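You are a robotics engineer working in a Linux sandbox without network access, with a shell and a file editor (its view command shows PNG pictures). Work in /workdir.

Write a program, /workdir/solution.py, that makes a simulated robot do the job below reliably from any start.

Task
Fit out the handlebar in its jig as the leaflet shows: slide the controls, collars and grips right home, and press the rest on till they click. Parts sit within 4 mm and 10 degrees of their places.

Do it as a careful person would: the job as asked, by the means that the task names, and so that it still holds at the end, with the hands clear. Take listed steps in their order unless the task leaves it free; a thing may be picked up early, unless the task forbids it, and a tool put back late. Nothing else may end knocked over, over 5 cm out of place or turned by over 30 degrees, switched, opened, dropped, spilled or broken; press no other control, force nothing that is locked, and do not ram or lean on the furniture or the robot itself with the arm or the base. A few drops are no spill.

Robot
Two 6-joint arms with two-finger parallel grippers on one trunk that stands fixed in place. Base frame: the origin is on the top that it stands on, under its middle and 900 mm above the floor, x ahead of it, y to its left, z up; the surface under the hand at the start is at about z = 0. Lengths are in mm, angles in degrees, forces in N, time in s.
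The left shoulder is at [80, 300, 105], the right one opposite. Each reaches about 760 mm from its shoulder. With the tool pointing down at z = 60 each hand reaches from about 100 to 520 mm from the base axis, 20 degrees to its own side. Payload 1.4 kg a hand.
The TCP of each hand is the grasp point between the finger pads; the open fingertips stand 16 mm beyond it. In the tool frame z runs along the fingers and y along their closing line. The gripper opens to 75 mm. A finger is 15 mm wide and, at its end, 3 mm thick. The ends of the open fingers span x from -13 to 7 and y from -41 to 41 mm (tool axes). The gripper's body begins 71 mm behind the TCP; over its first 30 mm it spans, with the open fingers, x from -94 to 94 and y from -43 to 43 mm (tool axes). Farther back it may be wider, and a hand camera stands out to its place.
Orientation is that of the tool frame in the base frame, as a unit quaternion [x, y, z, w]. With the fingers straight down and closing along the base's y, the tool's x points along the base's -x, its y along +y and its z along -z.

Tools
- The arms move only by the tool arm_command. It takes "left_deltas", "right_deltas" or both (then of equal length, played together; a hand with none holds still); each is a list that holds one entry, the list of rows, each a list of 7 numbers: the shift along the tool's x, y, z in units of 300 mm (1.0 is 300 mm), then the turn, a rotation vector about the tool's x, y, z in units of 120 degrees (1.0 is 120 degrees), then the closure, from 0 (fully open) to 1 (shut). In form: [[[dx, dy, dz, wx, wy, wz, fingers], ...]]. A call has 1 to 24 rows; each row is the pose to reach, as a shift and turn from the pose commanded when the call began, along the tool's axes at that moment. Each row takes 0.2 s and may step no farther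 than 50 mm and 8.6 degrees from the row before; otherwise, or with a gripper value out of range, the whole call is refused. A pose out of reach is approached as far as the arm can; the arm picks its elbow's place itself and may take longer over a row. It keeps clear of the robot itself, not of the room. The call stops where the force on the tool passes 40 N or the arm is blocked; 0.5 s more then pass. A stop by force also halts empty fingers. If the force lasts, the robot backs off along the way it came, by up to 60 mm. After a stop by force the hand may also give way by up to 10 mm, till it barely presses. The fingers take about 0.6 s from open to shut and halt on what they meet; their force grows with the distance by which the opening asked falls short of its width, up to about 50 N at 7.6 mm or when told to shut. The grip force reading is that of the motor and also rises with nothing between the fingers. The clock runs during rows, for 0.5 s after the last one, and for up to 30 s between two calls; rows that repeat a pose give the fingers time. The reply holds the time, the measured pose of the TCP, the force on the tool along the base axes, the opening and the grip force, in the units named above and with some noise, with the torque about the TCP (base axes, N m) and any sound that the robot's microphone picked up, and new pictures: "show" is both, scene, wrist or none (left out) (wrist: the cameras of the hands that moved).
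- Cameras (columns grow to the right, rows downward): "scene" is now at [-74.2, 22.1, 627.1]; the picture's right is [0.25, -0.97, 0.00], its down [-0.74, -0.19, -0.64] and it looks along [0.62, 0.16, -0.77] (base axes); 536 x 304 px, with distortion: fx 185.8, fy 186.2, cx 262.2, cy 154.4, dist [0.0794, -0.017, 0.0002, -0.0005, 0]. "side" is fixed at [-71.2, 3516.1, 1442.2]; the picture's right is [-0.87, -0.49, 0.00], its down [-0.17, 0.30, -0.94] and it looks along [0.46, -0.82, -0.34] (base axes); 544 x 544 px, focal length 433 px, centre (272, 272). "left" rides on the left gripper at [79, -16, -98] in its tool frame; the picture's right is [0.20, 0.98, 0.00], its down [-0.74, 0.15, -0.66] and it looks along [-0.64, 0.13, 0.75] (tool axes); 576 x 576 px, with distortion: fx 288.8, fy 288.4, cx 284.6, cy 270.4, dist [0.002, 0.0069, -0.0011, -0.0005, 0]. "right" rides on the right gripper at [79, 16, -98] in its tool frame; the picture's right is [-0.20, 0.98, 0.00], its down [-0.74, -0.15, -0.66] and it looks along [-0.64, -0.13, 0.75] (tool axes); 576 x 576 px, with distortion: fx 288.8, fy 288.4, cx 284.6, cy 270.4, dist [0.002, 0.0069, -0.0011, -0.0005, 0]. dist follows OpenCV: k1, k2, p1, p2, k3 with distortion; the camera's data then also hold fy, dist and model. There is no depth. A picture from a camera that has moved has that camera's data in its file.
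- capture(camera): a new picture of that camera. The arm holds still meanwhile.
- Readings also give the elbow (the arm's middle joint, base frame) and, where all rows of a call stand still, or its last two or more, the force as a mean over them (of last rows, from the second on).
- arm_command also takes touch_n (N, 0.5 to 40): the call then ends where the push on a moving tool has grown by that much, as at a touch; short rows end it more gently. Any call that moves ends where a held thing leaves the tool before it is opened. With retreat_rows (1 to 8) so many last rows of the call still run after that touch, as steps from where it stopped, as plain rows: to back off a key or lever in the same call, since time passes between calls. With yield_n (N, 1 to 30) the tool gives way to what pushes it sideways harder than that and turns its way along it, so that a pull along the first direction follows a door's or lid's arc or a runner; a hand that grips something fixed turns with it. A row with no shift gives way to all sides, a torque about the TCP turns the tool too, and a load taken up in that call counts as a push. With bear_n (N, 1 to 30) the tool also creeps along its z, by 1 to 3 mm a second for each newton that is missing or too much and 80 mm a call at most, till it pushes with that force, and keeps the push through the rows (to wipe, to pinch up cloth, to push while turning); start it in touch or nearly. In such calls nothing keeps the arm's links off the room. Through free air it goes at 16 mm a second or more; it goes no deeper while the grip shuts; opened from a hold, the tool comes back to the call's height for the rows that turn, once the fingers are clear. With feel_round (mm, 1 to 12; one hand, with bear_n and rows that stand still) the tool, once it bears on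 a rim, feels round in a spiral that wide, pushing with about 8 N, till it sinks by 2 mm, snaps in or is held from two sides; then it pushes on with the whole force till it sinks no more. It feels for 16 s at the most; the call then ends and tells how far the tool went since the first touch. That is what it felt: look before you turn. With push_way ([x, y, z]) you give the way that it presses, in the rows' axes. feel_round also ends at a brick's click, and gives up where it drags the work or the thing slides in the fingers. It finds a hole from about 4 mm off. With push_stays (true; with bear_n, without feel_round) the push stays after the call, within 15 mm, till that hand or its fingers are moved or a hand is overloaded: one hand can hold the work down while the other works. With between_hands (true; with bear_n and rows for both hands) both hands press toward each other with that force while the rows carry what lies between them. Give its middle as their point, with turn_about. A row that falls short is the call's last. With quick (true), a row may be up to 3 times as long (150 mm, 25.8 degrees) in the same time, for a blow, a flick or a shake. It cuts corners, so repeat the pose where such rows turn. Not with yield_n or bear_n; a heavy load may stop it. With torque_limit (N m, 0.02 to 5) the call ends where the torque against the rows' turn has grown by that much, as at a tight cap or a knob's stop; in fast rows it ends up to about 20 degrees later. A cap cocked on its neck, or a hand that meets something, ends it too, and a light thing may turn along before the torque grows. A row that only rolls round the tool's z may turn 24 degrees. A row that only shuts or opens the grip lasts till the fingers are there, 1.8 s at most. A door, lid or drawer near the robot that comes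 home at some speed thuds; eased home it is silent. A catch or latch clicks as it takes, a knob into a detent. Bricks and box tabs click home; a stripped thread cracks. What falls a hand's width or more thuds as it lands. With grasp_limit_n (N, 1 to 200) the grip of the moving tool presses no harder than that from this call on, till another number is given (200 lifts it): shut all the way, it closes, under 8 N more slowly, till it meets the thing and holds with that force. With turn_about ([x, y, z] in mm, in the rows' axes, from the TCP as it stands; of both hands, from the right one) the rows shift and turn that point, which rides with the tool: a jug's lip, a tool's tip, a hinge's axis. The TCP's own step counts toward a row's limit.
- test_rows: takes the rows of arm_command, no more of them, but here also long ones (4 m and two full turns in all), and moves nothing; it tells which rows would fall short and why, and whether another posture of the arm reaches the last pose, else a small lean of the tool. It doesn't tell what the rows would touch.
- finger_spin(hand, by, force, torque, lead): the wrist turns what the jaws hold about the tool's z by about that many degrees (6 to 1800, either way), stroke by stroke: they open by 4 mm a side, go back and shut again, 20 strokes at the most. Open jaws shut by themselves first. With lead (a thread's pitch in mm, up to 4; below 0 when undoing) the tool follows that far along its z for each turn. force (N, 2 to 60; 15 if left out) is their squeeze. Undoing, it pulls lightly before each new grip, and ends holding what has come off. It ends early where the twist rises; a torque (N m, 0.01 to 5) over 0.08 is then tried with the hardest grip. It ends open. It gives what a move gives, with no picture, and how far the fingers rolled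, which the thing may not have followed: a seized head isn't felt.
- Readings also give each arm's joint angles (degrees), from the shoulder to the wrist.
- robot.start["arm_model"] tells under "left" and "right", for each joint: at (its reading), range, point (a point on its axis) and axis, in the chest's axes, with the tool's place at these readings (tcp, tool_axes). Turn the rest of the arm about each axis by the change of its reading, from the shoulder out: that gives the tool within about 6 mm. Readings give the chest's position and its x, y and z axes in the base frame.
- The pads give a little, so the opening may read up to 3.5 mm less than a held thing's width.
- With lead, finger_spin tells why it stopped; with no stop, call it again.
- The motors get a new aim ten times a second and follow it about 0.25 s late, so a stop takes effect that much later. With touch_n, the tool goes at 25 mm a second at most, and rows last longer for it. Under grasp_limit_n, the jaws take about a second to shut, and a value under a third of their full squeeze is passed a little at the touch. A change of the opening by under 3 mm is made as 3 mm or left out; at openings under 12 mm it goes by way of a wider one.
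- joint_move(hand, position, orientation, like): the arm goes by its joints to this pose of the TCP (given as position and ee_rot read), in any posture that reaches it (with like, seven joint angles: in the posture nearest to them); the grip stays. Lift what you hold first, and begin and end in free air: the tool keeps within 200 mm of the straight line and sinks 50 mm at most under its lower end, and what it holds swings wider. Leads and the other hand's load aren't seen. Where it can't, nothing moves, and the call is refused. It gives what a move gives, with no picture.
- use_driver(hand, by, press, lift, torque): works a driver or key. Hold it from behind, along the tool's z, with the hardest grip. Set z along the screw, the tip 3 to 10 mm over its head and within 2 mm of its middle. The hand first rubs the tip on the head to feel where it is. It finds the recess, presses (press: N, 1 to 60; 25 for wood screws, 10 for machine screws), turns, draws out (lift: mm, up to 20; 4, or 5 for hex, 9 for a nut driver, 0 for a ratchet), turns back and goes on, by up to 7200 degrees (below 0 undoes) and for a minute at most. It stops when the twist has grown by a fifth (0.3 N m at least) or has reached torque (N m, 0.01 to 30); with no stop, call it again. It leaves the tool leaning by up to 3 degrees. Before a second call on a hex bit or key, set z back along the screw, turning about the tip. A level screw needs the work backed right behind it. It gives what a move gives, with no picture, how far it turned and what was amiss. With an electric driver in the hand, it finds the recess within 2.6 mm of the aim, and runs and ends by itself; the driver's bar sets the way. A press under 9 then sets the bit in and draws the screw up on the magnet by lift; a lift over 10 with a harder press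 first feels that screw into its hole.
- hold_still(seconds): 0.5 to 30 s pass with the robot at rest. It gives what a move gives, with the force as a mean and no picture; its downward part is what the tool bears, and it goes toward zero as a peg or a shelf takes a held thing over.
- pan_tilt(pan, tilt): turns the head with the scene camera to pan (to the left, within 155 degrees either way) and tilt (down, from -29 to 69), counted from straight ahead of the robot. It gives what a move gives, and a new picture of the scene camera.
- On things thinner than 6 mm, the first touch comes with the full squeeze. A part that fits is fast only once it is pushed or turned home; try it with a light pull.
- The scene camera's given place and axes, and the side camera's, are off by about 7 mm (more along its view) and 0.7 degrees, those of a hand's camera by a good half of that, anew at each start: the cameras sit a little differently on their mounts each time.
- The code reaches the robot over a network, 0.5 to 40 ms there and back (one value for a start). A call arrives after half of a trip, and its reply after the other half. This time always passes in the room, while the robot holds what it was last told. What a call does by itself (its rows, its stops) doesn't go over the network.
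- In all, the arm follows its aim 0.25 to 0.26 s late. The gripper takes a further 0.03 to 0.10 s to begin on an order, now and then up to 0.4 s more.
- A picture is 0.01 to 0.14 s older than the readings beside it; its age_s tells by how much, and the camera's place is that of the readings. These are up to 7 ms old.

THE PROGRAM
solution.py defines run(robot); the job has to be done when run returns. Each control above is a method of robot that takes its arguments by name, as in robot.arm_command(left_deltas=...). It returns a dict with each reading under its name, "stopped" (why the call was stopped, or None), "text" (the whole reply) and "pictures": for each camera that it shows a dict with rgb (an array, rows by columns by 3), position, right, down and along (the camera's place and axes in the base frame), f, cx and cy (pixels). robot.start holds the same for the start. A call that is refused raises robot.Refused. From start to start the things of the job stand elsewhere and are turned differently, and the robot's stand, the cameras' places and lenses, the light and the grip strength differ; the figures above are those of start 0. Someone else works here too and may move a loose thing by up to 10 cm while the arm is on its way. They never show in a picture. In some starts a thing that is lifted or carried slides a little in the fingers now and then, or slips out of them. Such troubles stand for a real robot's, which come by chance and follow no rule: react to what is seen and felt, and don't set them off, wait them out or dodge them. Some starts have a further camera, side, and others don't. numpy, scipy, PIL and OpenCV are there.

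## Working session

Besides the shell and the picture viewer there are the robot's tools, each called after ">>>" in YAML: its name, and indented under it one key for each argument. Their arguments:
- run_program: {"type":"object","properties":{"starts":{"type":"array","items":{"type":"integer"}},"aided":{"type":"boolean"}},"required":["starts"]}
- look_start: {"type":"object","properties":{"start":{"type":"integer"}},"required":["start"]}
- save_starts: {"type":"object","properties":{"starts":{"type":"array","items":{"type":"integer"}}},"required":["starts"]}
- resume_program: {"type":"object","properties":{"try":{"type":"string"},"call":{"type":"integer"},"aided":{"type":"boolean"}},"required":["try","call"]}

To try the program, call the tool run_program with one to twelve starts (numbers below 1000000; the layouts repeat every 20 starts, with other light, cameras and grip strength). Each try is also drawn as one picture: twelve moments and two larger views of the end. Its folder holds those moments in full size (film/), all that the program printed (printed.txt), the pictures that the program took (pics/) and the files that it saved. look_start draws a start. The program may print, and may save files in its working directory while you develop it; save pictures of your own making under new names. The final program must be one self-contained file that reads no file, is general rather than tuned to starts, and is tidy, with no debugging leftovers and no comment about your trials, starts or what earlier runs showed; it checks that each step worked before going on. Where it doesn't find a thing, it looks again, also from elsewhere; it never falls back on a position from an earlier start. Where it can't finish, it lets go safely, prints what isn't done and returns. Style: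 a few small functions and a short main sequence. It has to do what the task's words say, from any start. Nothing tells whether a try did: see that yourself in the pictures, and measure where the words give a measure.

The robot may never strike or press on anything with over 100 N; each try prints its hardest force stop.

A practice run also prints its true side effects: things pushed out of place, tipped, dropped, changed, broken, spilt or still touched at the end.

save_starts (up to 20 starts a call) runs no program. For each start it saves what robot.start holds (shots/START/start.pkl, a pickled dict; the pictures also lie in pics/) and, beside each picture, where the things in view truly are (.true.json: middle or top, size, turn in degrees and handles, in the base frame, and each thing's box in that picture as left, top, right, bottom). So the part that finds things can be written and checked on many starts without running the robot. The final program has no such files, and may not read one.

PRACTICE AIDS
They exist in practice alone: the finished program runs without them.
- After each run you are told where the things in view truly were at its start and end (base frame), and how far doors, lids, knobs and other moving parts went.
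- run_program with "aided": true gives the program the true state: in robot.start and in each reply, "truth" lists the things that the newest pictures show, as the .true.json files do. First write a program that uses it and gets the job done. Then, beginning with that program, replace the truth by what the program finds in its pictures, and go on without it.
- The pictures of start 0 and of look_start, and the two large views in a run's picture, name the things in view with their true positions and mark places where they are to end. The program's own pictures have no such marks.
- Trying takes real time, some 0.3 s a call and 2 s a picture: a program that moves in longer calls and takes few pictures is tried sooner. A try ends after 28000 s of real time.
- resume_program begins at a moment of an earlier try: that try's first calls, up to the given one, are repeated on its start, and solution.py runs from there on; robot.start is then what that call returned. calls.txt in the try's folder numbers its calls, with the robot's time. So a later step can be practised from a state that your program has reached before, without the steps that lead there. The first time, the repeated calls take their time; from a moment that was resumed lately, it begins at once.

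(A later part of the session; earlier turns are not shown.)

>>> run_program:
  starts: [32,33,34,35,36,37,38,39,40,41,42,43]
  aided: true

```text
start 32: the program crashed; ended at 0 s after 0 calls; force stops 0; side effects: none; picture: runs/013_start32/film.png
truly, at the start (base frame, mm): brass bell middle [374.0, 212.0, 42.0], turned -90.0 degrees; hand brake lever middle [309.0, 340.0, 33.0], turned -90.0 degrees; light switch middle [381.0, 102.0, 35.0], turned -90.0 degrees; thumb throttle middle [310.0, -200.0, 33.0], turned -90.0 degrees; grip collar middle [240.0, 308.0, 28.0], turned 162.0 degrees; ribbed grip middle [382.0, 358.0, 28.0], turned 180.0 degrees; grip collar middle [240.0, -204.0, 28.0], turned -5.0 degrees; ribbed grip middle [382.0, -254.0, 28.0], turned -180.0 degrees; bar end cap middle [240.0, 356.0, 28.0], turned 174.0 degrees; bar end cap middle [240.0, -252.0, 28.0], turned 174.0 degrees; speed display middle [378.0, 158.0, 19.0], turned -90.0 degrees; display cover middle [308.0, -276.0, 21.0], turned -90.0 degrees; power key middle [360.0, -174.0, 20.0], turned -90.0 degrees; front lamp middle [379.0, 267.0, 32.0], turned -90.0 degrees; turn signal middle [336.0, -142.0, 24.0], turned -90.0 degrees; turn signal middle [388.0, -142.0, 24.0], turned -90.0 degrees
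truly, at the end (base frame, mm): brass bell middle [374.0, 212.0, 42.0], turned -90.0 degrees; hand brake lever middle [309.0, 340.0, 33.0], turned -90.0 degrees; light switch middle [381.0, 102.0, 35.0], turned -90.0 degrees; thumb throttle middle [310.0, -200.0, 33.0], turned -90.0 degrees; grip collar middle [240.0, 308.0, 28.0], turned 162.0 degrees; ribbed grip middle [382.0, 358.0, 28.0], turned 180.0 degrees; grip collar middle [240.0, -204.0, 28.0], turned -5.0 degrees; ribbed grip middle [382.0, -254.0, 28.0], turned -180.0 degrees; bar end cap middle [240.0, 356.0, 28.0], turned 174.0 degrees; bar end cap middle [240.0, -252.0, 28.0], turned 174.0 degrees; speed display middle [378.0, 158.0, 19.0], turned -90.0 degrees; display cover middle [308.0, -276.0, 21.0], turned -90.0 degrees; power key middle [360.0, -174.0, 20.0], turned -90.0 degrees; front lamp middle [379.0, 267.0, 32.0], turned -90.0 degrees; turn signal middle [336.0, -142.0, 24.0], turned -90.0 degrees; turn signal middle [388.0, -142.0, 24.0], turned -90.0 degrees
Traceback (most recent call last):
  File "solution.py", line 1197, in run
    try: experiment(Spy(robot))
         ~~~~~~~~~~^^^^^^^^^^^^
  File "solution.py", line 1201, in experiment
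    def experiment(robot): main(robot)
                           ~~~~^^^^^^^
  File "solution.py", line 1111, in run
    survey(arms, parts)
    ~~~~~~^^^^^^^^^^^^^
  File "solution.py", line 1167, in g
    if before: before(*a, **k)
               ~~~~~~^^^^^^^^^
  File "solution.py", line 1183, in <lambda>
    if _n in globals(): wrap(_n, None, None if _n == 'park' else lambda *a, _n=_n: log('>>', _n))
                                                                                   ~~~^^^^^^^^^^
  File "solution.py", line 1127, in log
    def log(*a): print(f'[{CALL[0]}]', *a, file=LOG, flush=True)
                 ~~~~~^^^^^^^^^^^^^^^^^^^^^^^^^^^^^^^^^^^^^^^^^^
TypeError: print() got an unexpected keyword argument 'file'

During handling of the above exception, another exception occurred:

Traceback (most recent call last):
  File "solution.py", line 1198, in run
    except Exception: log(traceback.format_exc()); print(traceback.format_exc()[-600:])
                      ~~~^^^^^^^^^^^^^^^^^^^^^^^^
  File "solution.py", line 1127, in log
    def log(*a): print(f'[{CALL[0]}]', *a, file=LOG, flush=True)
                 ~~~~~^^^^^^^^^^^^^^^^^^^^^^^^^^^^^^^^^^^^^^^^^^
TypeError: print() got an unexpected keyword argument 'file'

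start 33: the program crashed; ended at 0 s after 0 calls; force stops 0; side effects: none; picture: runs/013_start33/film.png
truly, at the start (base frame, mm): brass bell middle [374.0, 212.0, 42.0], turned -90.0 degrees; hand brake lever middle [309.0, 340.0, 33.0], turned -90.0 degrees; light switch middle [381.0, 102.0, 35.0], turned -90.0 degrees; thumb throttle middle [310.0, -200.0, 33.0], turned -90.0 degrees; grip collar middle [240.0, 308.0, 28.0], turned 162.0 degrees; ribbed grip middle [382.0, 358.0, 28.0], turned 180.0 degrees; grip collar middle [240.0, -204.0, 28.0], turned -5.0 degrees; ribbed grip middle [382.0, -254.0, 28.0], turned -180.0 degrees; bar end cap middle [240.0, 356.0, 28.0], turned 174.0 degrees; bar end cap middle [240.0, -252.0, 28.0], turned 174.0 degrees; speed display middle [378.0, 158.0, 19.0], turned -90.0 degrees; display cover middle [308.0, -276.0, 21.0], turned -90.0 degrees; power key middle [360.0, -174.0, 20.0], turned -90.0 degrees; front lamp middle [379.0, 267.0, 32.0], turned -90.0 degrees; turn signal middle [336.0, -142.0, 24.0], turned -90.0 degrees; turn signal middle [388.0, -142.0, 24.0], turned -90.0 degrees
truly, at the end (base frame, mm): brass bell middle [374.0, 212.0, 42.0], turned -90.0 degrees; hand brake lever middle [309.0, 340.0, 33.0], turned -90.0 degrees; light switch middle [381.0, 102.0, 35.0], turned -90.0 degrees; thumb throttle middle [310.0, -200.0, 33.0], turned -90.0 degrees; grip collar middle [240.0, 308.0, 28.0], turned 162.0 degrees; ribbed grip middle [382.0, 358.0, 28.0], turned 180.0 degrees; grip collar middle [240.0, -204.0, 28.0], turned -5.0 degrees; ribbed grip middle [382.0, -254.0, 28.0], turned -180.0 degrees; bar end cap middle [240.0, 356.0, 28.0], turned 174.0 degrees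; bar end cap middle [240.0, -252.0, 28.0], turned 174.0 degrees; speed display middle [378.0, 158.0, 19.0], turned -90.0 degrees; display cover middle [308.0, -276.0, 21.0], turned -90.0 degrees; power key middle [360.0, -174.0, 20.0], turned -90.0 degrees; front lamp middle [379.0, 267.0, 32.0], turned -90.0 degrees; turn signal middle [336.0, -142.0, 24.0], turned -90.0 degrees; turn signal middle [388.0, -142.0, 24.0], turned -90.0 degrees
Traceback (most recent call last):
  File "solution.py", line 1197, in run
    try: experiment(Spy(robot))
         ~~~~~~~~~~^^^^^^^^^^^^
  File "solution.py", line 1201, in experiment
    def experiment(robot): main(robot)
                           ~~~~^^^^^^^
  File "solution.py", line 1111, in run
    survey(arms, parts)
    ~~~~~~^^^^^^^^^^^^^
  File "solution.py", line 1167, in g
    if before: before(*a, **k)
               ~~~~~~^^^^^^^^^
  File "solution.py", line 1183, in <lambda>
    if _n in globals(): wrap(_n, None, None if _n == 'park' else lambda *a, _n=_n: log('>>', _n))
                                                                                   ~~~^^^^^^^^^^
  File "solution.py", line 1127, in log
    def log(*a): print(f'[{CALL[0]}]', *a, file=LOG, flush=True)
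                 ~~~~~^^^^^^^^^^^^^^^^^^^^^^^^^^^^^^^^^^^^^^^^^^
TypeError: print() got an unexpected keyword argument 'file'

During handling of the above exception, another exception occurred:

Traceback (most recent call last):
  File "solution.py", line 1198, in run
    except Exception: log(traceback.format_exc()); print(traceback.format_exc()[-600:])
                      ~~~^^^^^^^^^^^^^^^^^^^^^^^^
  File "solution.py", line 1127, in log
    def log(*a): print(f'[{CALL[0]}]', *a, file=LOG, flush=True)
                 ~~~~~^^^^^^^^^^^^^^^^^^^^^^^^^^^^^^^^^^^^^^^^^^
TypeError: print() got an unexpected keyword argument 'file'

start 34: the program crashed; ended at 0 s after 0 calls; force stops 0; side effects: none; picture: runs/013_start34/film.png
truly, at the start (base frame, mm): brass bell middle [374.0, 212.0, 42.0], turned -90.0 degrees; hand brake lever middle [309.0, 340.0, 33.0], turned -90.0 degrees; light switch middle [381.0, 102.0, 35.0], turned -90.0 degrees; thumb throttle middle [310.0, -200.0, 33.0], turned -90.0 degrees; grip collar middle [240.0, 308.0, 28.0], turned 162.0 degrees; ribbed grip middle [382.0, 358.0, 28.0], turned 180.0 degrees; grip collar middle [240.0, -204.0, 28.0], turned -5.0 degrees; ribbed grip middle [382.0, -254.0, 28.0], turned -180.0 degrees; bar end cap middle [240.0, 356.0, 28.0], turned 174.0 degrees; bar end cap middle [240.0, -252.0, 28.0], turned 174.0 degrees; speed display middle [378.0, 158.0, 19.0], turned -90.0 degrees; display cover middle [308.0, -276.0, 21.0], turned -90.0 degrees; power key middle [360.0, -174.0, 20.0], turned -90.0 degrees; front lamp middle [379.0, 267.0, 32.0], turned -90.0 degrees; turn signal middle [336.0, -142.0, 24.0], turned -90.0 degrees; turn signal middle [388.0, -142.0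, 24.0], turned -90.0 degrees
truly, at the end (base frame, mm): brass bell middle [374.0, 212.0, 42.0], turned -90.0 degrees; hand brake lever middle [309.0, 340.0, 33.0], turned -90.0 degrees; light switch middle [381.0, 102.0, 35.0], turned -90.0 degrees; thumb throttle middle [310.0, -200.0, 33.0], turned -90.0 degrees; grip collar middle [240.0, 308.0, 28.0], turned 162.0 degrees; ribbed grip middle [382.0, 358.0, 28.0], turned 180.0 degrees; grip collar middle [240.0, -204.0, 28.0], turned -5.0 degrees; ribbed grip middle [382.0, -254.0, 28.0], turned -180.0 degrees; bar end cap middle [240.0, 356.0, 28.0], turned 174.0 degrees; bar end cap middle [240.0, -252.0, 28.0], turned 174.0 degrees; speed display middle [378.0, 158.0, 19.0], turned -90.0 degrees; display cover middle [308.0, -276.0, 21.0], turned -90.0 degrees; power key middle [360.0, -174.0, 20.0], turned -90.0 degrees; front lamp middle [379.0, 267.0, 32.0], turned -90.0 degrees; turn signal middle [336.0, -142.0, 24.0], turned -90.0 degrees; turn signal middle [388.0, -142.0, 24.0], turned -90.0 degrees
Traceback (most recent call last):
  File "solution.py", line 1197, in run
    try: experiment(Spy(robot))
         ~~~~~~~~~~^^^^^^^^^^^^
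  File "solution.py", line 1201, in experiment
    def experiment(robot): main(robot)
                           ~~~~^^^^^^^
  File "solution.py", line 1111, in run
    survey(arms, parts)
    ~~~~~~^^^^^^^^^^^^^
  File "solution.py", line 1167, in g
    if before: before(*a, **k)
               ~~~~~~^^^^^^^^^
  File "solution.py", line 1183, in <lambda>
    if _n in globals(): wrap(_n, None, None if _n == 'park' else lambda *a, _n=_n: log('>>', _n))
                                                                                   ~~~^^^^^^^^^^
  File "solution.py", line 1127, in log
    def log(*a): print(f'[{CALL[0]}]', *a, file=LOG, flush=True)
                 ~~~~~^^^^^^^^^^^^^^^^^^^^^^^^^^^^^^^^^^^^^^^^^^
TypeError: print() got an unexpected keyword argument 'file'

During handling of the above exception, another exception occurred:

Traceback (most recent call last):
  File "solution.py", line 1198, in run
    except Exception: log(traceback.format_exc()); print(traceback.format_exc()[-600:])
                      ~~~^^^^^^^^^^^^^^^^^^^^^^^^
  File "solution.py", line 1127, in log
    def log(*a): print(f'[{CALL[0]}]', *a, file=LOG, flush=True)
                 ~~~~~^^^^^^^^^^^^^^^^^^^^^^^^^^^^^^^^^^^^^^^^^^
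TypeError: print() got an unexpected keyword argument 'file'

start 35: the program crashed; ended at 0 s after 0 calls; force stops 0; side effects: none; picture: runs/013_start35/film.png
truly, at the start (base frame, mm): brass bell middle [374.0, 212.0, 42.0], turned -90.0 degrees; hand brake lever middle [309.0, 340.0, 33.0], turned -90.0 degrees; light switch middle [381.0, 102.0, 35.0], turned -90.0 degrees; thumb throttle middle [310.0, -200.0, 33.0], turned -90.0 degrees; grip collar middle [240.0, 308.0, 28.0], turned 162.0 degrees; ribbed grip middle [382.0, 358.0, 28.0], turned 180.0 degrees; grip collar middle [240.0, -204.0, 28.0], turned -5.0 degrees; ribbed grip middle [382.0, -254.0, 28.0], turned -180.0 degrees; bar end cap middle [240.0, 356.0, 28.0], turned 174.0 degrees; bar end cap middle [240.0, -252.0, 28.0], turned 174.0 degrees; speed display middle [378.0, 158.0, 19.0], turned -90.0 degrees; display cover middle [308.0, -276.0, 21.0], turned -90.0 degrees; power key middle [360.0, -174.0, 20.0], turned -90.0 degrees; front lamp middle [379.0, 267.0, 32.0], turned -90.0 degrees; turn signal middle [336.0, -142.0, 24.0], turned -90.0 degrees; turn signal middle [388.0, -142.0, 24.0], turned -90.0 degrees
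truly, at the end (base frame, mm): brass bell middle [374.0, 212.0, 42.0], turned -90.0 degrees; hand brake lever middle [309.0, 340.0, 33.0], turned -90.0 degrees; light switch middle [381.0, 102.0, 35.0], turned -90.0 degrees; thumb throttle middle [310.0, -200.0, 33.0], turned -90.0 degrees; grip collar middle [240.0, 308.0, 28.0], turned 162.0 degrees; ribbed grip middle [382.0, 358.0, 28.0], turned 180.0 degrees; grip collar middle [240.0, -204.0, 28.0], turned -5.0 degrees; ribbed grip middle [382.0, -254.0, 28.0], turned -180.0 degrees; bar end cap middle [240.0, 356.0, 28.0], turned 174.0 degrees; bar end cap middle [240.0, -252.0, 28.0], turned 174.0 degrees; speed display middle [378.0, 158.0, 19.0], turned -90.0 degrees; display cover middle [308.0, -276.0, 21.0], turned -90.0 degrees; power key middle [360.0, -174.0, 20.0], turned -90.0 degrees; front lamp middle [379.0, 267.0, 32.0], turned -90.0 degrees; turn signal middle [336.0, -142.0, 24.0], turned -90.0 degrees; turn signal middle [388.0, -142.0, 24.0], turned -90.0 degrees
Traceback (most recent call last):
  File "solution.py", line 1197, in run
    try: experiment(Spy(robot))
         ~~~~~~~~~~^^^^^^^^^^^^
  File "solution.py", line 1201, in experiment
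    def experiment(robot): main(robot)
                           ~~~~^^^^^^^
  File "solution.py", line 1111, in run
    survey(arms, parts)
    ~~~~~~^^^^^^^^^^^^^
  File "solution.py", line 1167, in g
    if before: before(*a, **k)
               ~~~~~~^^^^^^^^^
  File "solution.py", line 1183, in <lambda>
    if _n in globals(): wrap(_n, None, None if _n == 'park' else lambda *a, _n=_n: log('>>', _n))
                                                                                   ~~~^^^^^^^^^^
  File "solution.py", line 1127, in log
    def log(*a): print(f'[{CALL[0]}]', *a, file=LOG, flush=True)
                 ~~~~~^^^^^^^^^^^^^^^^^^^^^^^^^^^^^^^^^^^^^^^^^^
TypeError: print() got an unexpected keyword argument 'file'

During handling of the above exception, another exception occurred:

Traceback (most recent call last):
  File "solution.py", line 1198, in run
    except Exception: log(traceback.format_exc()); print(traceback.format_exc()[-600:])
                      ~~~^^^^^^^^^^^^^^^^^^^^^^^^
  File "solution.py", line 1127, in log
    def log(*a): print(f'[{CALL[0]}]', *a, file=LOG, flush=True)
                 ~~~~~^^^^^^^^^^^^^^^^^^^^^^^^^^^^^^^^^^^^^^^^^^
TypeError: print() got an unexpected keyword argument 'file'

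start 36: the program crashed; ended at 0 s after 0 calls; force stops 0; side effects: none; picture: runs/013_start36/film.png
truly, at the start (base frame, mm): brass bell middle [374.0, 212.0, 42.0], turned -90.0 degrees; hand brake lever middle [309.0, 340.0, 33.0], turned -90.0 degrees; light switch middle [381.0, 102.0, 35.0], turned -90.0 degrees; thumb throttle middle [310.0, -200.0, 33.0], turned -90.0 degrees; grip collar middle [240.0, 308.0, 28.0], turned 162.0 degrees; ribbed grip middle [382.0, 358.0, 28.0], turned 180.0 degrees; grip collar middle [240.0, -204.0, 28.0], turned -5.0 degrees; ribbed grip middle [382.0, -254.0, 28.0], turned -180.0 degrees; bar end cap middle [240.0, 356.0, 28.0], turned 174.0 degrees; bar end cap middle [240.0, -252.0, 28.0], turned 174.0 degrees; speed display middle [378.0, 158.0, 19.0], turned -90.0 degrees; display cover middle [308.0, -276.0, 21.0], turned -90.0 degrees; power key middle [360.0, -174.0, 20.0], turned -90.0 degrees; front lamp middle [379.0, 267.0, 32.0], turned -90.0 degrees; turn signal middle [336.0, -142.0, 24.0], turned -90.0 degrees; turn signal middle [388.0, -142.0, 24.0], turned -90.0 degrees
truly, at the end (base frame, mm): brass bell middle [374.0, 212.0, 42.0], turned -90.0 degrees; hand brake lever middle [309.0, 340.0, 33.0], turned -90.0 degrees; light switch middle [381.0, 102.0, 35.0], turned -90.0 degrees; thumb throttle middle [310.0, -200.0, 33.0], turned -90.0 degrees; grip collar middle [240.0, 308.0, 28.0], turned 162.0 degrees; ribbed grip middle [382.0, 358.0, 28.0], turned 180.0 degrees; grip collar middle [240.0, -204.0, 28.0], turned -5.0 degrees; ribbed grip middle [382.0, -254.0, 28.0], turned -180.0 degrees; bar end cap middle [240.0, 356.0, 28.0], turned 174.0 degrees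; bar end cap middle [240.0, -252.0, 28.0], turned 174.0 degrees; speed display middle [378.0, 158.0, 19.0], turned -90.0 degrees; display cover middle [308.0, -276.0, 21.0], turned -90.0 degrees; power key middle [360.0, -174.0, 20.0], turned -90.0 degrees; front lamp middle [379.0, 267.0, 32.0], turned -90.0 degrees; turn signal middle [336.0, -142.0, 24.0], turned -90.0 degrees; turn signal middle [388.0, -142.0, 24.0], turned -90.0 degrees
Traceback (most recent call last):
  File "solution.py", line 1197, in run
    try: experiment(Spy(robot))
         ~~~~~~~~~~^^^^^^^^^^^^
  File "solution.py", line 1201, in experiment
    def experiment(robot): main(robot)
                           ~~~~^^^^^^^
  File "solution.py", line 1111, in run
    survey(arms, parts)
    ~~~~~~^^^^^^^^^^^^^
  File "solution.py", line 1167, in g
    if before: before(*a, **k)
               ~~~~~~^^^^^^^^^
  File "solution.py", line 1183, in <lambda>
    if _n in globals(): wrap(_n, None, None if _n == 'park' else lambda *a, _n=_n: log('>>', _n))
                                                                                   ~~~^^^^^^^^^^
  File "solution.py", line 1127, in log
    def log(*a): print(f'[{CALL[0]}]', *a, file=LOG, flush=True)
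                 ~~~~~^^^^^^^^^^^^^^^^^^^^^^^^^^^^^^^^^^^^^^^^^^
TypeError: print() got an unexpected keyword argument 'file'

During handling of the above exception, another exception occurred:

Traceback (most recent call last):
  File "solution.py", line 1198, in run
    except Exception: log(traceback.format_exc()); print(traceback.format_exc()[-600:])
                      ~~~^^^^^^^^^^^^^^^^^^^^^^^^
  File "solution.py", line 1127, in log
    def log(*a): print(f'[{CALL[0]}]', *a, file=LOG, flush=True)
                 ~~~~~^^^^^^^^^^^^^^^^^^^^^^^^^^^^^^^^^^^^^^^^^^
TypeError: print() got an unexpected keyword argument 'file'

start 37: the program crashed; ended at 0 s after 0 calls; force stops 0; side effects: none; picture: runs/013_start37/film.png
truly, at the start (base frame, mm): brass bell middle [374.0, 212.0, 42.0], turned -90.0 degrees; hand brake lever middle [309.0, 340.0, 33.0], turned -90.0 degrees; light switch middle [381.0, 102.0, 35.0], turned -90.0 degrees; thumb throttle middle [310.0, -200.0, 33.0], turned -90.0 degrees; grip collar middle [240.0, 308.0, 28.0], turned 162.0 degrees; ribbed grip middle [382.0, 358.0, 28.0], turned 180.0 degrees; grip collar middle [240.0, -204.0, 28.0], turned -5.0 degrees; ribbed grip middle [382.0, -254.0, 28.0], turned -180.0 degrees; bar end cap middle [240.0, 356.0, 28.0], turned 174.0 degrees; bar end cap middle [240.0, -252.0, 28.0], turned 174.0 degrees; speed display middle [378.0, 158.0, 19.0], turned -90.0 degrees; display cover middle [308.0, -276.0, 21.0], turned -90.0 degrees; power key middle [360.0, -174.0, 20.0], turned -90.0 degrees; front lamp middle [379.0, 267.0, 32.0], turned -90.0 degrees; turn signal middle [336.0, -142.0, 24.0], turned -90.0 degrees; turn signal middle [388.0, -142.0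, 24.0], turned -90.0 degrees
truly, at the end (base frame, mm): brass bell middle [374.0, 212.0, 42.0], turned -90.0 degrees; hand brake lever middle [309.0, 340.0, 33.0], turned -90.0 degrees; light switch middle [381.0, 102.0, 35.0], turned -90.0 degrees; thumb throttle middle [310.0, -200.0, 33.0], turned -90.0 degrees; grip collar middle [240.0, 308.0, 28.0], turned 162.0 degrees; ribbed grip middle [382.0, 358.0, 28.0], turned 180.0 degrees; grip collar middle [240.0, -204.0, 28.0], turned -5.0 degrees; ribbed grip middle [382.0, -254.0, 28.0], turned -180.0 degrees; bar end cap middle [240.0, 356.0, 28.0], turned 174.0 degrees; bar end cap middle [240.0, -252.0, 28.0], turned 174.0 degrees; speed display middle [378.0, 158.0, 19.0], turned -90.0 degrees; display cover middle [308.0, -276.0, 21.0], turned -90.0 degrees; power key middle [360.0, -174.0, 20.0], turned -90.0 degrees; front lamp middle [379.0, 267.0, 32.0], turned -90.0 degrees; turn signal middle [336.0, -142.0, 24.0], turned -90.0 degrees; turn signal middle [388.0, -142.0, 24.0], turned -90.0 degrees
Traceback (most recent call last):
  File "solution.py", line 1197, in run
    try: experiment(Spy(robot))
         ~~~~~~~~~~^^^^^^^^^^^^
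  File "solution.py", line 1201, in experiment
    def experiment(robot): main(robot)
                           ~~~~^^^^^^^
  File "solution.py", line 1111, in run
    survey(arms, parts)
    ~~~~~~^^^^^^^^^^^^^
  File "solution.py", line 1167, in g
    if before: before(*a, **k)
               ~~~~~~^^^^^^^^^
  File "solution.py", line 1183, in <lambda>
    if _n in globals(): wrap(_n, None, None if _n == 'park' else lambda *a, _n=_n: log('>>', _n))
                                                                                   ~~~^^^^^^^^^^
  File "solution.py", line 1127, in log
    def log(*a): print(f'[{CALL[0]}]', *a, file=LOG, flush=True)
                 ~~~~~^^^^^^^^^^^^^^^^^^^^^^^^^^^^^^^^^^^^^^^^^^
TypeError: print() got an unexpected keyword argument 'file'

During handling of the above exception, another exception occurred:

Traceback (most recent call last):
  File "solution.py", line 1198, in run
    except Exception: log(traceback.format_exc()); print(traceback.format_exc()[-600:])
                      ~~~^^^^^^^^^^^^^^^^^^^^^^^^
  File "solution.py", line 1127, in log
    def log(*a): print(f'[{CALL[0]}]', *a, file=LOG, flush=True)
                 ~~~~~^^^^^^^^^^^^^^^^^^^^^^^^^^^^^^^^^^^^^^^^^^
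TypeError: print() got an unexpected keyword argument 'file'

start 38: the program crashed; ended at 0 s after 0 calls; force stops 0; side effects: none; picture: runs/013_start38/film.png
truly, at the start (base frame, mm): brass bell middle [374.0, 212.0, 42.0], turned -90.0 degrees; hand brake lever middle [309.0, 340.0, 33.0], turned -90.0 degrees; light switch middle [381.0, 102.0, 35.0], turned -90.0 degrees; thumb throttle middle [310.0, -200.0, 33.0], turned -90.0 degrees; grip collar middle [240.0, 308.0, 28.0], turned 162.0 degrees; ribbed grip middle [382.0, 358.0, 28.0], turned 180.0 degrees; grip collar middle [240.0, -204.0, 28.0], turned -5.0 degrees; ribbed grip middle [382.0, -254.0, 28.0], turned -180.0 degrees; bar end cap middle [240.0, 356.0, 28.0], turned 174.0 degrees; bar end cap middle [240.0, -252.0, 28.0], turned 174.0 degrees; speed display middle [378.0, 158.0, 19.0], turned -90.0 degrees; display cover middle [308.0, -276.0, 21.0], turned -90.0 degrees; power key middle [360.0, -174.0, 20.0], turned -90.0 degrees; front lamp middle [379.0, 267.0, 32.0], turned -90.0 degrees; turn signal middle [336.0, -142.0, 24.0], turned -90.0 degrees; turn signal middle [388.0, -142.0, 24.0], turned -90.0 degrees
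truly, at the end (base frame, mm): brass bell middle [374.0, 212.0, 42.0], turned -90.0 degrees; hand brake lever middle [309.0, 340.0, 33.0], turned -90.0 degrees; light switch middle [381.0, 102.0, 35.0], turned -90.0 degrees; thumb throttle middle [310.0, -200.0, 33.0], turned -90.0 degrees; grip collar middle [240.0, 308.0, 28.0], turned 162.0 degrees; ribbed grip middle [382.0, 358.0, 28.0], turned 180.0 degrees; grip collar middle [240.0, -204.0, 28.0], turned -5.0 degrees; ribbed grip middle [382.0, -254.0, 28.0], turned -180.0 degrees; bar end cap middle [240.0, 356.0, 28.0], turned 174.0 degrees; bar end cap middle [240.0, -252.0, 28.0], turned 174.0 degrees; speed display middle [378.0, 158.0, 19.0], turned -90.0 degrees; display cover middle [308.0, -276.0, 21.0], turned -90.0 degrees; power key middle [360.0, -174.0, 20.0], turned -90.0 degrees; front lamp middle [379.0, 267.0, 32.0], turned -90.0 degrees; turn signal middle [336.0, -142.0, 24.0], turned -90.0 degrees; turn signal middle [388.0, -142.0, 24.0], turned -90.0 degrees
Traceback (most recent call last):
  File "solution.py", line 1197, in run
    try: experiment(Spy(robot))
         ~~~~~~~~~~^^^^^^^^^^^^
  File "solution.py", line 1201, in experiment
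    def experiment(robot): main(robot)
                           ~~~~^^^^^^^
  File "solution.py", line 1111, in run
    survey(arms, parts)
    ~~~~~~^^^^^^^^^^^^^
  File "solution.py", line 1167, in g
    if before: before(*a, **k)
               ~~~~~~^^^^^^^^^
  File "solution.py", line 1183, in <lambda>
    if _n in globals(): wrap(_n, None, None if _n == 'park' else lambda *a, _n=_n: log('>>', _n))
                                                                                   ~~~^^^^^^^^^^
  File "solution.py", line 1127, in log
    def log(*a): print(f'[{CALL[0]}]', *a, file=LOG, flush=True)
                 ~~~~~^^^^^^^^^^^^^^^^^^^^^^^^^^^^^^^^^^^^^^^^^^
TypeError: print() got an unexpected keyword argument 'file'

During handling of the above exception, another exception occurred:

Traceback (most recent call last):
  File "solution.py", line 1198, in run
    except Exception: log(traceback.format_exc()); print(traceback.format_exc()[-600:])
                      ~~~^^^^^^^^^^^^^^^^^^^^^^^^
  File "solution.py", line 1127, in log
    def log(*a): print(f'[{CALL[0]}]', *a, file=LOG, flush=True)
                 ~~~~~^^^^^^^^^^^^^^^^^^^^^^^^^^^^^^^^^^^^^^^^^^
TypeError: print() got an unexpected keyword argument 'file'

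start 39: the program crashed; ended at 0 s after 0 calls; force stops 0; side effects: none; picture: runs/013_start39/film.png
truly, at the start (base frame, mm): brass bell middle [374.0, 212.0, 42.0], turned -90.0 degrees; hand brake lever middle [309.0, 340.0, 33.0], turned -90.0 degrees; light switch middle [381.0, 102.0, 35.0], turned -90.0 degrees; thumb throttle middle [310.0, -200.0, 33.0], turned -90.0 degrees; grip collar middle [240.0, 308.0, 28.0], turned 162.0 degrees; ribbed grip middle [382.0, 358.0, 28.0], turned 180.0 degrees; grip collar middle [240.0, -204.0, 28.0], turned -5.0 degrees; ribbed grip middle [382.0, -254.0, 28.0], turned -180.0 degrees; bar end cap middle [240.0, 356.0, 28.0], turned 174.0 degrees; bar end cap middle [240.0, -252.0, 28.0], turned 174.0 degrees; speed display middle [378.0, 158.0, 19.0], turned -90.0 degrees; display cover middle [308.0, -276.0, 21.0], turned -90.0 degrees; power key middle [360.0, -174.0, 20.0], turned -90.0 degrees; front lamp middle [379.0, 267.0, 32.0], turned -90.0 degrees; turn signal middle [336.0, -142.0, 24.0], turned -90.0 degrees; turn signal middle [388.0, -142.0, 24.0], turned -90.0 degrees
truly, at the end (base frame, mm): brass bell middle [374.0, 212.0, 42.0], turned -90.0 degrees; hand brake lever middle [309.0, 340.0, 33.0], turned -90.0 degrees; light switch middle [381.0, 102.0, 35.0], turned -90.0 degrees; thumb throttle middle [310.0, -200.0, 33.0], turned -90.0 degrees; grip collar middle [240.0, 308.0, 28.0], turned 162.0 degrees; ribbed grip middle [382.0, 358.0, 28.0], turned 180.0 degrees; grip collar middle [240.0, -204.0, 28.0], turned -5.0 degrees; ribbed grip middle [382.0, -254.0, 28.0], turned -180.0 degrees; bar end cap middle [240.0, 356.0, 28.0], turned 174.0 degrees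; bar end cap middle [240.0, -252.0, 28.0], turned 174.0 degrees; speed display middle [378.0, 158.0, 19.0], turned -90.0 degrees; display cover middle [308.0, -276.0, 21.0], turned -90.0 degrees; power key middle [360.0, -174.0, 20.0], turned -90.0 degrees; front lamp middle [379.0, 267.0, 32.0], turned -90.0 degrees; turn signal middle [336.0, -142.0, 24.0], turned -90.0 degrees; turn signal middle [388.0, -142.0, 24.0], turned -90.0 degrees
Traceback (most recent call last):
  File "solution.py", line 1197, in run
    try: experiment(Spy(robot))
         ~~~~~~~~~~^^^^^^^^^^^^
  File "solution.py", line 1201, in experiment
    def experiment(robot): main(robot)
                           ~~~~^^^^^^^
  File "solution.py", line 1111, in run
    survey(arms, parts)
    ~~~~~~^^^^^^^^^^^^^
  File "solution.py", line 1167, in g
    if before: before(*a, **k)
               ~~~~~~^^^^^^^^^
  File "solution.py", line 1183, in <lambda>
    if _n in globals(): wrap(_n, None, None if _n == 'park' else lambda *a, _n=_n: log('>>', _n))
                                                                                   ~~~^^^^^^^^^^
  File "solution.py", line 1127, in log
    def log(*a): print(f'[{CALL[0]}]', *a, file=LOG, flush=True)
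                 ~~~~~^^^^^^^^^^^^^^^^^^^^^^^^^^^^^^^^^^^^^^^^^^
TypeError: print() got an unexpected keyword argument 'file'

During handling of the above exception, another exception occurred:

Traceback (most recent call last):
  File "solution.py", line 1198, in run
    except Exception: log(traceback.format_exc()); print(traceback.format_exc()[-600:])
                      ~~~^^^^^^^^^^^^^^^^^^^^^^^^
  File "solution.py", line 1127, in log
    def log(*a): print(f'[{CALL[0]}]', *a, file=LOG, flush=True)
                 ~~~~~^^^^^^^^^^^^^^^^^^^^^^^^^^^^^^^^^^^^^^^^^^
TypeError: print() got an unexpected keyword argument 'file'

start 40: the program crashed; ended at 0 s after 0 calls; force stops 0; side effects: none; picture: runs/013_start40/film.png
truly, at the start (base frame, mm): brass bell middle [374.0, 212.0, 42.0], turned -90.0 degrees; hand brake lever middle [309.0, 340.0, 33.0], turned -90.0 degrees; light switch middle [381.0, 102.0, 35.0], turned -90.0 degrees; thumb throttle middle [310.0, -200.0, 33.0], turned -90.0 degrees; grip collar middle [240.0, 308.0, 28.0], turned 162.0 degrees; ribbed grip middle [382.0, 358.0, 28.0], turned 180.0 degrees; grip collar middle [240.0, -204.0, 28.0], turned -5.0 degrees; ribbed grip middle [382.0, -254.0, 28.0], turned -180.0 degrees; bar end cap middle [240.0, 356.0, 28.0], turned 174.0 degrees; bar end cap middle [240.0, -252.0, 28.0], turned 174.0 degrees; speed display middle [378.0, 158.0, 19.0], turned -90.0 degrees; display cover middle [308.0, -276.0, 21.0], turned -90.0 degrees; power key middle [360.0, -174.0, 20.0], turned -90.0 degrees; front lamp middle [379.0, 267.0, 32.0], turned -90.0 degrees; turn signal middle [336.0, -142.0, 24.0], turned -90.0 degrees; turn signal middle [388.0, -142.0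, 24.0], turned -90.0 degrees
truly, at the end (base frame, mm): brass bell middle [374.0, 212.0, 42.0], turned -90.0 degrees; hand brake lever middle [309.0, 340.0, 33.0], turned -90.0 degrees; light switch middle [381.0, 102.0, 35.0], turned -90.0 degrees; thumb throttle middle [310.0, -200.0, 33.0], turned -90.0 degrees; grip collar middle [240.0, 308.0, 28.0], turned 162.0 degrees; ribbed grip middle [382.0, 358.0, 28.0], turned 180.0 degrees; grip collar middle [240.0, -204.0, 28.0], turned -5.0 degrees; ribbed grip middle [382.0, -254.0, 28.0], turned -180.0 degrees; bar end cap middle [240.0, 356.0, 28.0], turned 174.0 degrees; bar end cap middle [240.0, -252.0, 28.0], turned 174.0 degrees; speed display middle [378.0, 158.0, 19.0], turned -90.0 degrees; display cover middle [308.0, -276.0, 21.0], turned -90.0 degrees; power key middle [360.0, -174.0, 20.0], turned -90.0 degrees; front lamp middle [379.0, 267.0, 32.0], turned -90.0 degrees; turn signal middle [336.0, -142.0, 24.0], turned -90.0 degrees; turn signal middle [388.0, -142.0, 24.0], turned -90.0 degrees
Traceback (most recent call last):
  File "solution.py", line 1197, in run
    try: experiment(Spy(robot))
         ~~~~~~~~~~^^^^^^^^^^^^
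  File "solution.py", line 1201, in experiment
    def experiment(robot): main(robot)
                           ~~~~^^^^^^^
  File "solution.py", line 1111, in run
    survey(arms, parts)
    ~~~~~~^^^^^^^^^^^^^
  File "solution.py", line 1167, in g
    if before: before(*a, **k)
               ~~~~~~^^^^^^^^^
  File "solution.py", line 1183, in <lambda>
    if _n in globals(): wrap(_n, None, None if _n == 'park' else lambda *a, _n=_n: log('>>', _n))
                                                                                   ~~~^^^^^^^^^^
  File "solution.py", line 1127, in log
    def log(*a): print(f'[{CALL[0]}]', *a, file=LOG, flush=True)
                 ~~~~~^^^^^^^^^^^^^^^^^^^^^^^^^^^^^^^^^^^^^^^^^^
TypeError: print() got an unexpected keyword argument 'file'

During handling of the above exception, another exception occurred:

Traceback (most recent call last):
  File "solution.py", line 1198, in run
    except Exception: log(traceback.format_exc()); print(traceback.format_exc()[-600:])
                      ~~~^^^^^^^^^^^^^^^^^^^^^^^^
  File "solution.py", line 1127, in log
    def log(*a): print(f'[{CALL[0]}]', *a, file=LOG, flush=True)
                 ~~~~~^^^^^^^^^^^^^^^^^^^^^^^^^^^^^^^^^^^^^^^^^^
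TypeError: print() got an unexpected keyword argument 'file'

start 41: the program crashed; ended at 0 s after 0 calls; force stops 0; side effects: none; picture: runs/013_start41/film.png
truly, at the start (base frame, mm): brass bell middle [374.0, 212.0, 42.0], turned -90.0 degrees; hand brake lever middle [309.0, 340.0, 33.0], turned -90.0 degrees; light switch middle [381.0, 102.0, 35.0], turned -90.0 degrees; thumb throttle middle [310.0, -200.0, 33.0], turned -90.0 degrees; grip collar middle [240.0, 308.0, 28.0], turned 162.0 degrees; ribbed grip middle [382.0, 358.0, 28.0], turned 180.0 degrees; grip collar middle [240.0, -204.0, 28.0], turned -5.0 degrees; ribbed grip middle [382.0, -254.0, 28.0], turned -180.0 degrees; bar end cap middle [240.0, 356.0, 28.0], turned 174.0 degrees; bar end cap middle [240.0, -252.0, 28.0], turned 174.0 degrees; speed display middle [378.0, 158.0, 19.0], turned -90.0 degrees; display cover middle [308.0, -276.0, 21.0], turned -90.0 degrees; power key middle [360.0, -174.0, 20.0], turned -90.0 degrees; front lamp middle [379.0, 267.0, 32.0], turned -90.0 degrees; turn signal middle [336.0, -142.0, 24.0], turned -90.0 degrees; turn signal middle [388.0, -142.0, 24.0], turned -90.0 degrees
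truly, at the end (base frame, mm): brass bell middle [374.0, 212.0, 42.0], turned -90.0 degrees; hand brake lever middle [309.0, 340.0, 33.0], turned -90.0 degrees; light switch middle [381.0, 102.0, 35.0], turned -90.0 degrees; thumb throttle middle [310.0, -200.0, 33.0], turned -90.0 degrees; grip collar middle [240.0, 308.0, 28.0], turned 162.0 degrees; ribbed grip middle [382.0, 358.0, 28.0], turned 180.0 degrees; grip collar middle [240.0, -204.0, 28.0], turned -5.0 degrees; ribbed grip middle [382.0, -254.0, 28.0], turned -180.0 degrees; bar end cap middle [240.0, 356.0, 28.0], turned 174.0 degrees; bar end cap middle [240.0, -252.0, 28.0], turned 174.0 degrees; speed display middle [378.0, 158.0, 19.0], turned -90.0 degrees; display cover middle [308.0, -276.0, 21.0], turned -90.0 degrees; power key middle [360.0, -174.0, 20.0], turned -90.0 degrees; front lamp middle [379.0, 267.0, 32.0], turned -90.0 degrees; turn signal middle [336.0, -142.0, 24.0], turned -90.0 degrees; turn signal middle [388.0, -142.0, 24.0], turned -90.0 degrees
Traceback (most recent call last):
  File "solution.py", line 1197, in run
    try: experiment(Spy(robot))
         ~~~~~~~~~~^^^^^^^^^^^^
  File "solution.py", line 1201, in experiment
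    def experiment(robot): main(robot)
                           ~~~~^^^^^^^
  File "solution.py", line 1111, in run
    survey(arms, parts)
    ~~~~~~^^^^^^^^^^^^^
  File "solution.py", line 1167, in g
    if before: before(*a, **k)
               ~~~~~~^^^^^^^^^
  File "solution.py", line 1183, in <lambda>
    if _n in globals(): wrap(_n, None, None if _n == 'park' else lambda *a, _n=_n: log('>>', _n))
                                                                                   ~~~^^^^^^^^^^
  File "solution.py", line 1127, in log
    def log(*a): print(f'[{CALL[0]}]', *a, file=LOG, flush=True)
                 ~~~~~^^^^^^^^^^^^^^^^^^^^^^^^^^^^^^^^^^^^^^^^^^
TypeError: print() got an unexpected keyword argument 'file'

During handling of the above exception, another exception occurred:

Traceback (most recent call last):
  File "solution.py", line 1198, in run
    except Exception: log(traceback.format_exc()); print(traceback.format_exc()[-600:])
                      ~~~^^^^^^^^^^^^^^^^^^^^^^^^
  File "solution.py", line 1127, in log
    def log(*a): print(f'[{CALL[0]}]', *a, file=LOG, flush=True)
                 ~~~~~^^^^^^^^^^^^^^^^^^^^^^^^^^^^^^^^^^^^^^^^^^
TypeError: print() got an unexpected keyword argument 'file'

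start 42: the program crashed; ended at 0 s after 0 calls; force stops 0; side effects: none; picture: runs/013_start42/film.png
truly, at the start (base frame, mm): brass bell middle [374.0, 212.0, 42.0], turned -90.0 degrees; hand brake lever middle [309.0, 340.0, 33.0], turned -90.0 degrees; light switch middle [381.0, 102.0, 35.0], turned -90.0 degrees; thumb throttle middle [310.0, -200.0, 33.0], turned -90.0 degrees; grip collar middle [240.0, 308.0, 28.0], turned 162.0 degrees; ribbed grip middle [382.0, 358.0, 28.0], turned 180.0 degrees; grip collar middle [240.0, -204.0, 28.0], turned -5.0 degrees; ribbed grip middle [382.0, -254.0, 28.0], turned -180.0 degrees; bar end cap middle [240.0, 356.0, 28.0], turned 174.0 degrees; bar end cap middle [240.0, -252.0, 28.0], turned 174.0 degrees; speed display middle [378.0, 158.0, 19.0], turned -90.0 degrees; display cover middle [308.0, -276.0, 21.0], turned -90.0 degrees; power key middle [360.0, -174.0, 20.0], turned -90.0 degrees; front lamp middle [379.0, 267.0, 32.0], turned -90.0 degrees; turn signal middle [336.0, -142.0, 24.0], turned -90.0 degrees; turn signal middle [388.0, -142.0, 24.0], turned -90.0 degrees
truly, at the end (base frame, mm): brass bell middle [374.0, 212.0, 42.0], turned -90.0 degrees; hand brake lever middle [309.0, 340.0, 33.0], turned -90.0 degrees; light switch middle [381.0, 102.0, 35.0], turned -90.0 degrees; thumb throttle middle [310.0, -200.0, 33.0], turned -90.0 degrees; grip collar middle [240.0, 308.0, 28.0], turned 162.0 degrees; ribbed grip middle [382.0, 358.0, 28.0], turned 180.0 degrees; grip collar middle [240.0, -204.0, 28.0], turned -5.0 degrees; ribbed grip middle [382.0, -254.0, 28.0], turned -180.0 degrees; bar end cap middle [240.0, 356.0, 28.0], turned 174.0 degrees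; bar end cap middle [240.0, -252.0, 28.0], turned 174.0 degrees; speed display middle [378.0, 158.0, 19.0], turned -90.0 degrees; display cover middle [308.0, -276.0, 21.0], turned -90.0 degrees; power key middle [360.0, -174.0, 20.0], turned -90.0 degrees; front lamp middle [379.0, 267.0, 32.0], turned -90.0 degrees; turn signal middle [336.0, -142.0, 24.0], turned -90.0 degrees; turn signal middle [388.0, -142.0, 24.0], turned -90.0 degrees
Traceback (most recent call last):
  File "solution.py", line 1197, in run
    try: experiment(Spy(robot))
         ~~~~~~~~~~^^^^^^^^^^^^
  File "solution.py", line 1201, in experiment
    def experiment(robot): main(robot)
                           ~~~~^^^^^^^
  File "solution.py", line 1111, in run
    survey(arms, parts)
    ~~~~~~^^^^^^^^^^^^^
  File "solution.py", line 1167, in g
    if before: before(*a, **k)
               ~~~~~~^^^^^^^^^
  File "solution.py", line 1183, in <lambda>
    if _n in globals(): wrap(_n, None, None if _n == 'park' else lambda *a, _n=_n: log('>>', _n))
                                                                                   ~~~^^^^^^^^^^
  File "solution.py", line 1127, in log
    def log(*a): print(f'[{CALL[0]}]', *a, file=LOG, flush=True)
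                 ~~~~~^^^^^^^^^^^^^^^^^^^^^^^^^^^^^^^^^^^^^^^^^^
TypeError: print() got an unexpected keyword argument 'file'

During handling of the above exception, another exception occurred:

Traceback (most recent call last):
  File "solution.py", line 1198, in run
    except Exception: log(traceback.format_exc()); print(traceback.format_exc()[-600:])
                      ~~~^^^^^^^^^^^^^^^^^^^^^^^^
  File "solution.py", line 1127, in log
    def log(*a): print(f'[{CALL[0]}]', *a, file=LOG, flush=True)
                 ~~~~~^^^^^^^^^^^^^^^^^^^^^^^^^^^^^^^^^^^^^^^^^^
TypeError: print() got an unexpected keyword argument 'file'

start 43: the program crashed; ended at 0 s after 0 calls; force stops 0; side effects: none; picture: runs/013_start43/film.png
truly, at the start (base frame, mm): brass bell middle [374.0, 212.0, 42.0], turned -90.0 degrees; hand brake lever middle [309.0, 340.0, 33.0], turned -90.0 degrees; light switch middle [381.0, 102.0, 35.0], turned -90.0 degrees; thumb throttle middle [310.0, -200.0, 33.0], turned -90.0 degrees; grip collar middle [240.0, 308.0, 28.0], turned 162.0 degrees; ribbed grip middle [382.0, 358.0, 28.0], turned 180.0 degrees; grip collar middle [240.0, -204.0, 28.0], turned -5.0 degrees; ribbed grip middle [382.0, -254.0, 28.0], turned -180.0 degrees; bar end cap middle [240.0, 356.0, 28.0], turned 174.0 degrees; bar end cap middle [240.0, -252.0, 28.0], turned 174.0 degrees; speed display middle [378.0, 158.0, 19.0], turned -90.0 degrees; display cover middle [308.0, -276.0, 21.0], turned -90.0 degrees; power key middle [360.0, -174.0, 20.0], turned -90.0 degrees; front lamp middle [379.0, 267.0, 32.0], turned -90.0 degrees; turn signal middle [336.0, -142.0, 24.0], turned -90.0 degrees; turn signal middle [388.0, -142.0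, 24.0], turned -90.0 degrees
truly, at the end (base frame, mm): brass bell middle [374.0, 212.0, 42.0], turned -90.0 degrees; hand brake lever middle [309.0, 340.0, 33.0], turned -90.0 degrees; light switch middle [381.0, 102.0, 35.0], turned -90.0 degrees; thumb throttle middle [310.0, -200.0, 33.0], turned -90.0 degrees; grip collar middle [240.0, 308.0, 28.0], turned 162.0 degrees; ribbed grip middle [382.0, 358.0, 28.0], turned 180.0 degrees; grip collar middle [240.0, -204.0, 28.0], turned -5.0 degrees; ribbed grip middle [382.0, -254.0, 28.0], turned -180.0 degrees; bar end cap middle [240.0, 356.0, 28.0], turned 174.0 degrees; bar end cap middle [240.0, -252.0, 28.0], turned 174.0 degrees; speed display middle [378.0, 158.0, 19.0], turned -90.0 degrees; display cover middle [308.0, -276.0, 21.0], turned -90.0 degrees; power key middle [360.0, -174.0, 20.0], turned -90.0 degrees; front lamp middle [379.0, 267.0, 32.0], turned -90.0 degrees; turn signal middle [336.0, -142.0, 24.0], turned -90.0 degrees; turn signal middle [388.0, -142.0, 24.0], turned -90.0 degrees
Traceback (most recent call last):
  File "solution.py", line 1197, in run
    try: experiment(Spy(robot))
         ~~~~~~~~~~^^^^^^^^^^^^
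  File "solution.py", line 1201, in experiment
    def experiment(robot): main(robot)
                           ~~~~^^^^^^^
  File "solution.py", line 1111, in run
    survey(arms, parts)
    ~~~~~~^^^^^^^^^^^^^
  File "solution.py", line 1167, in g
    if before: before(*a, **k)
               ~~~~~~^^^^^^^^^
  File "solution.py", line 1183, in <lambda>
    if _n in globals(): wrap(_n, None, None if _n == 'park' else lambda *a, _n=_n: log('>>', _n))
                                                                                   ~~~^^^^^^^^^^
  File "solution.py", line 1127, in log
    def log(*a): print(f'[{CALL[0]}]', *a, file=LOG, flush=True)
                 ~~~~~^^^^^^^^^^^^^^^^^^^^^^^^^^^^^^^^^^^^^^^^^^
TypeError: print() got an unexpected keyword argument 'file'

During handling of the above exception, another exception occurred:

Traceback (most recent call last):
  File "solution.py", line 1198, in run
    except Exception: log(traceback.format_exc()); print(traceback.format_exc()[-600:])
                      ~~~^^^^^^^^^^^^^^^^^^^^^^^^
  File "solution.py", line 1127, in log
    def log(*a): print(f'[{CALL[0]}]', *a, file=LOG, flush=True)
                 ~~~~~^^^^^^^^^^^^^^^^^^^^^^^^^^^^^^^^^^^^^^^^^^
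TypeError: print() got an unexpected keyword argument 'file'
```

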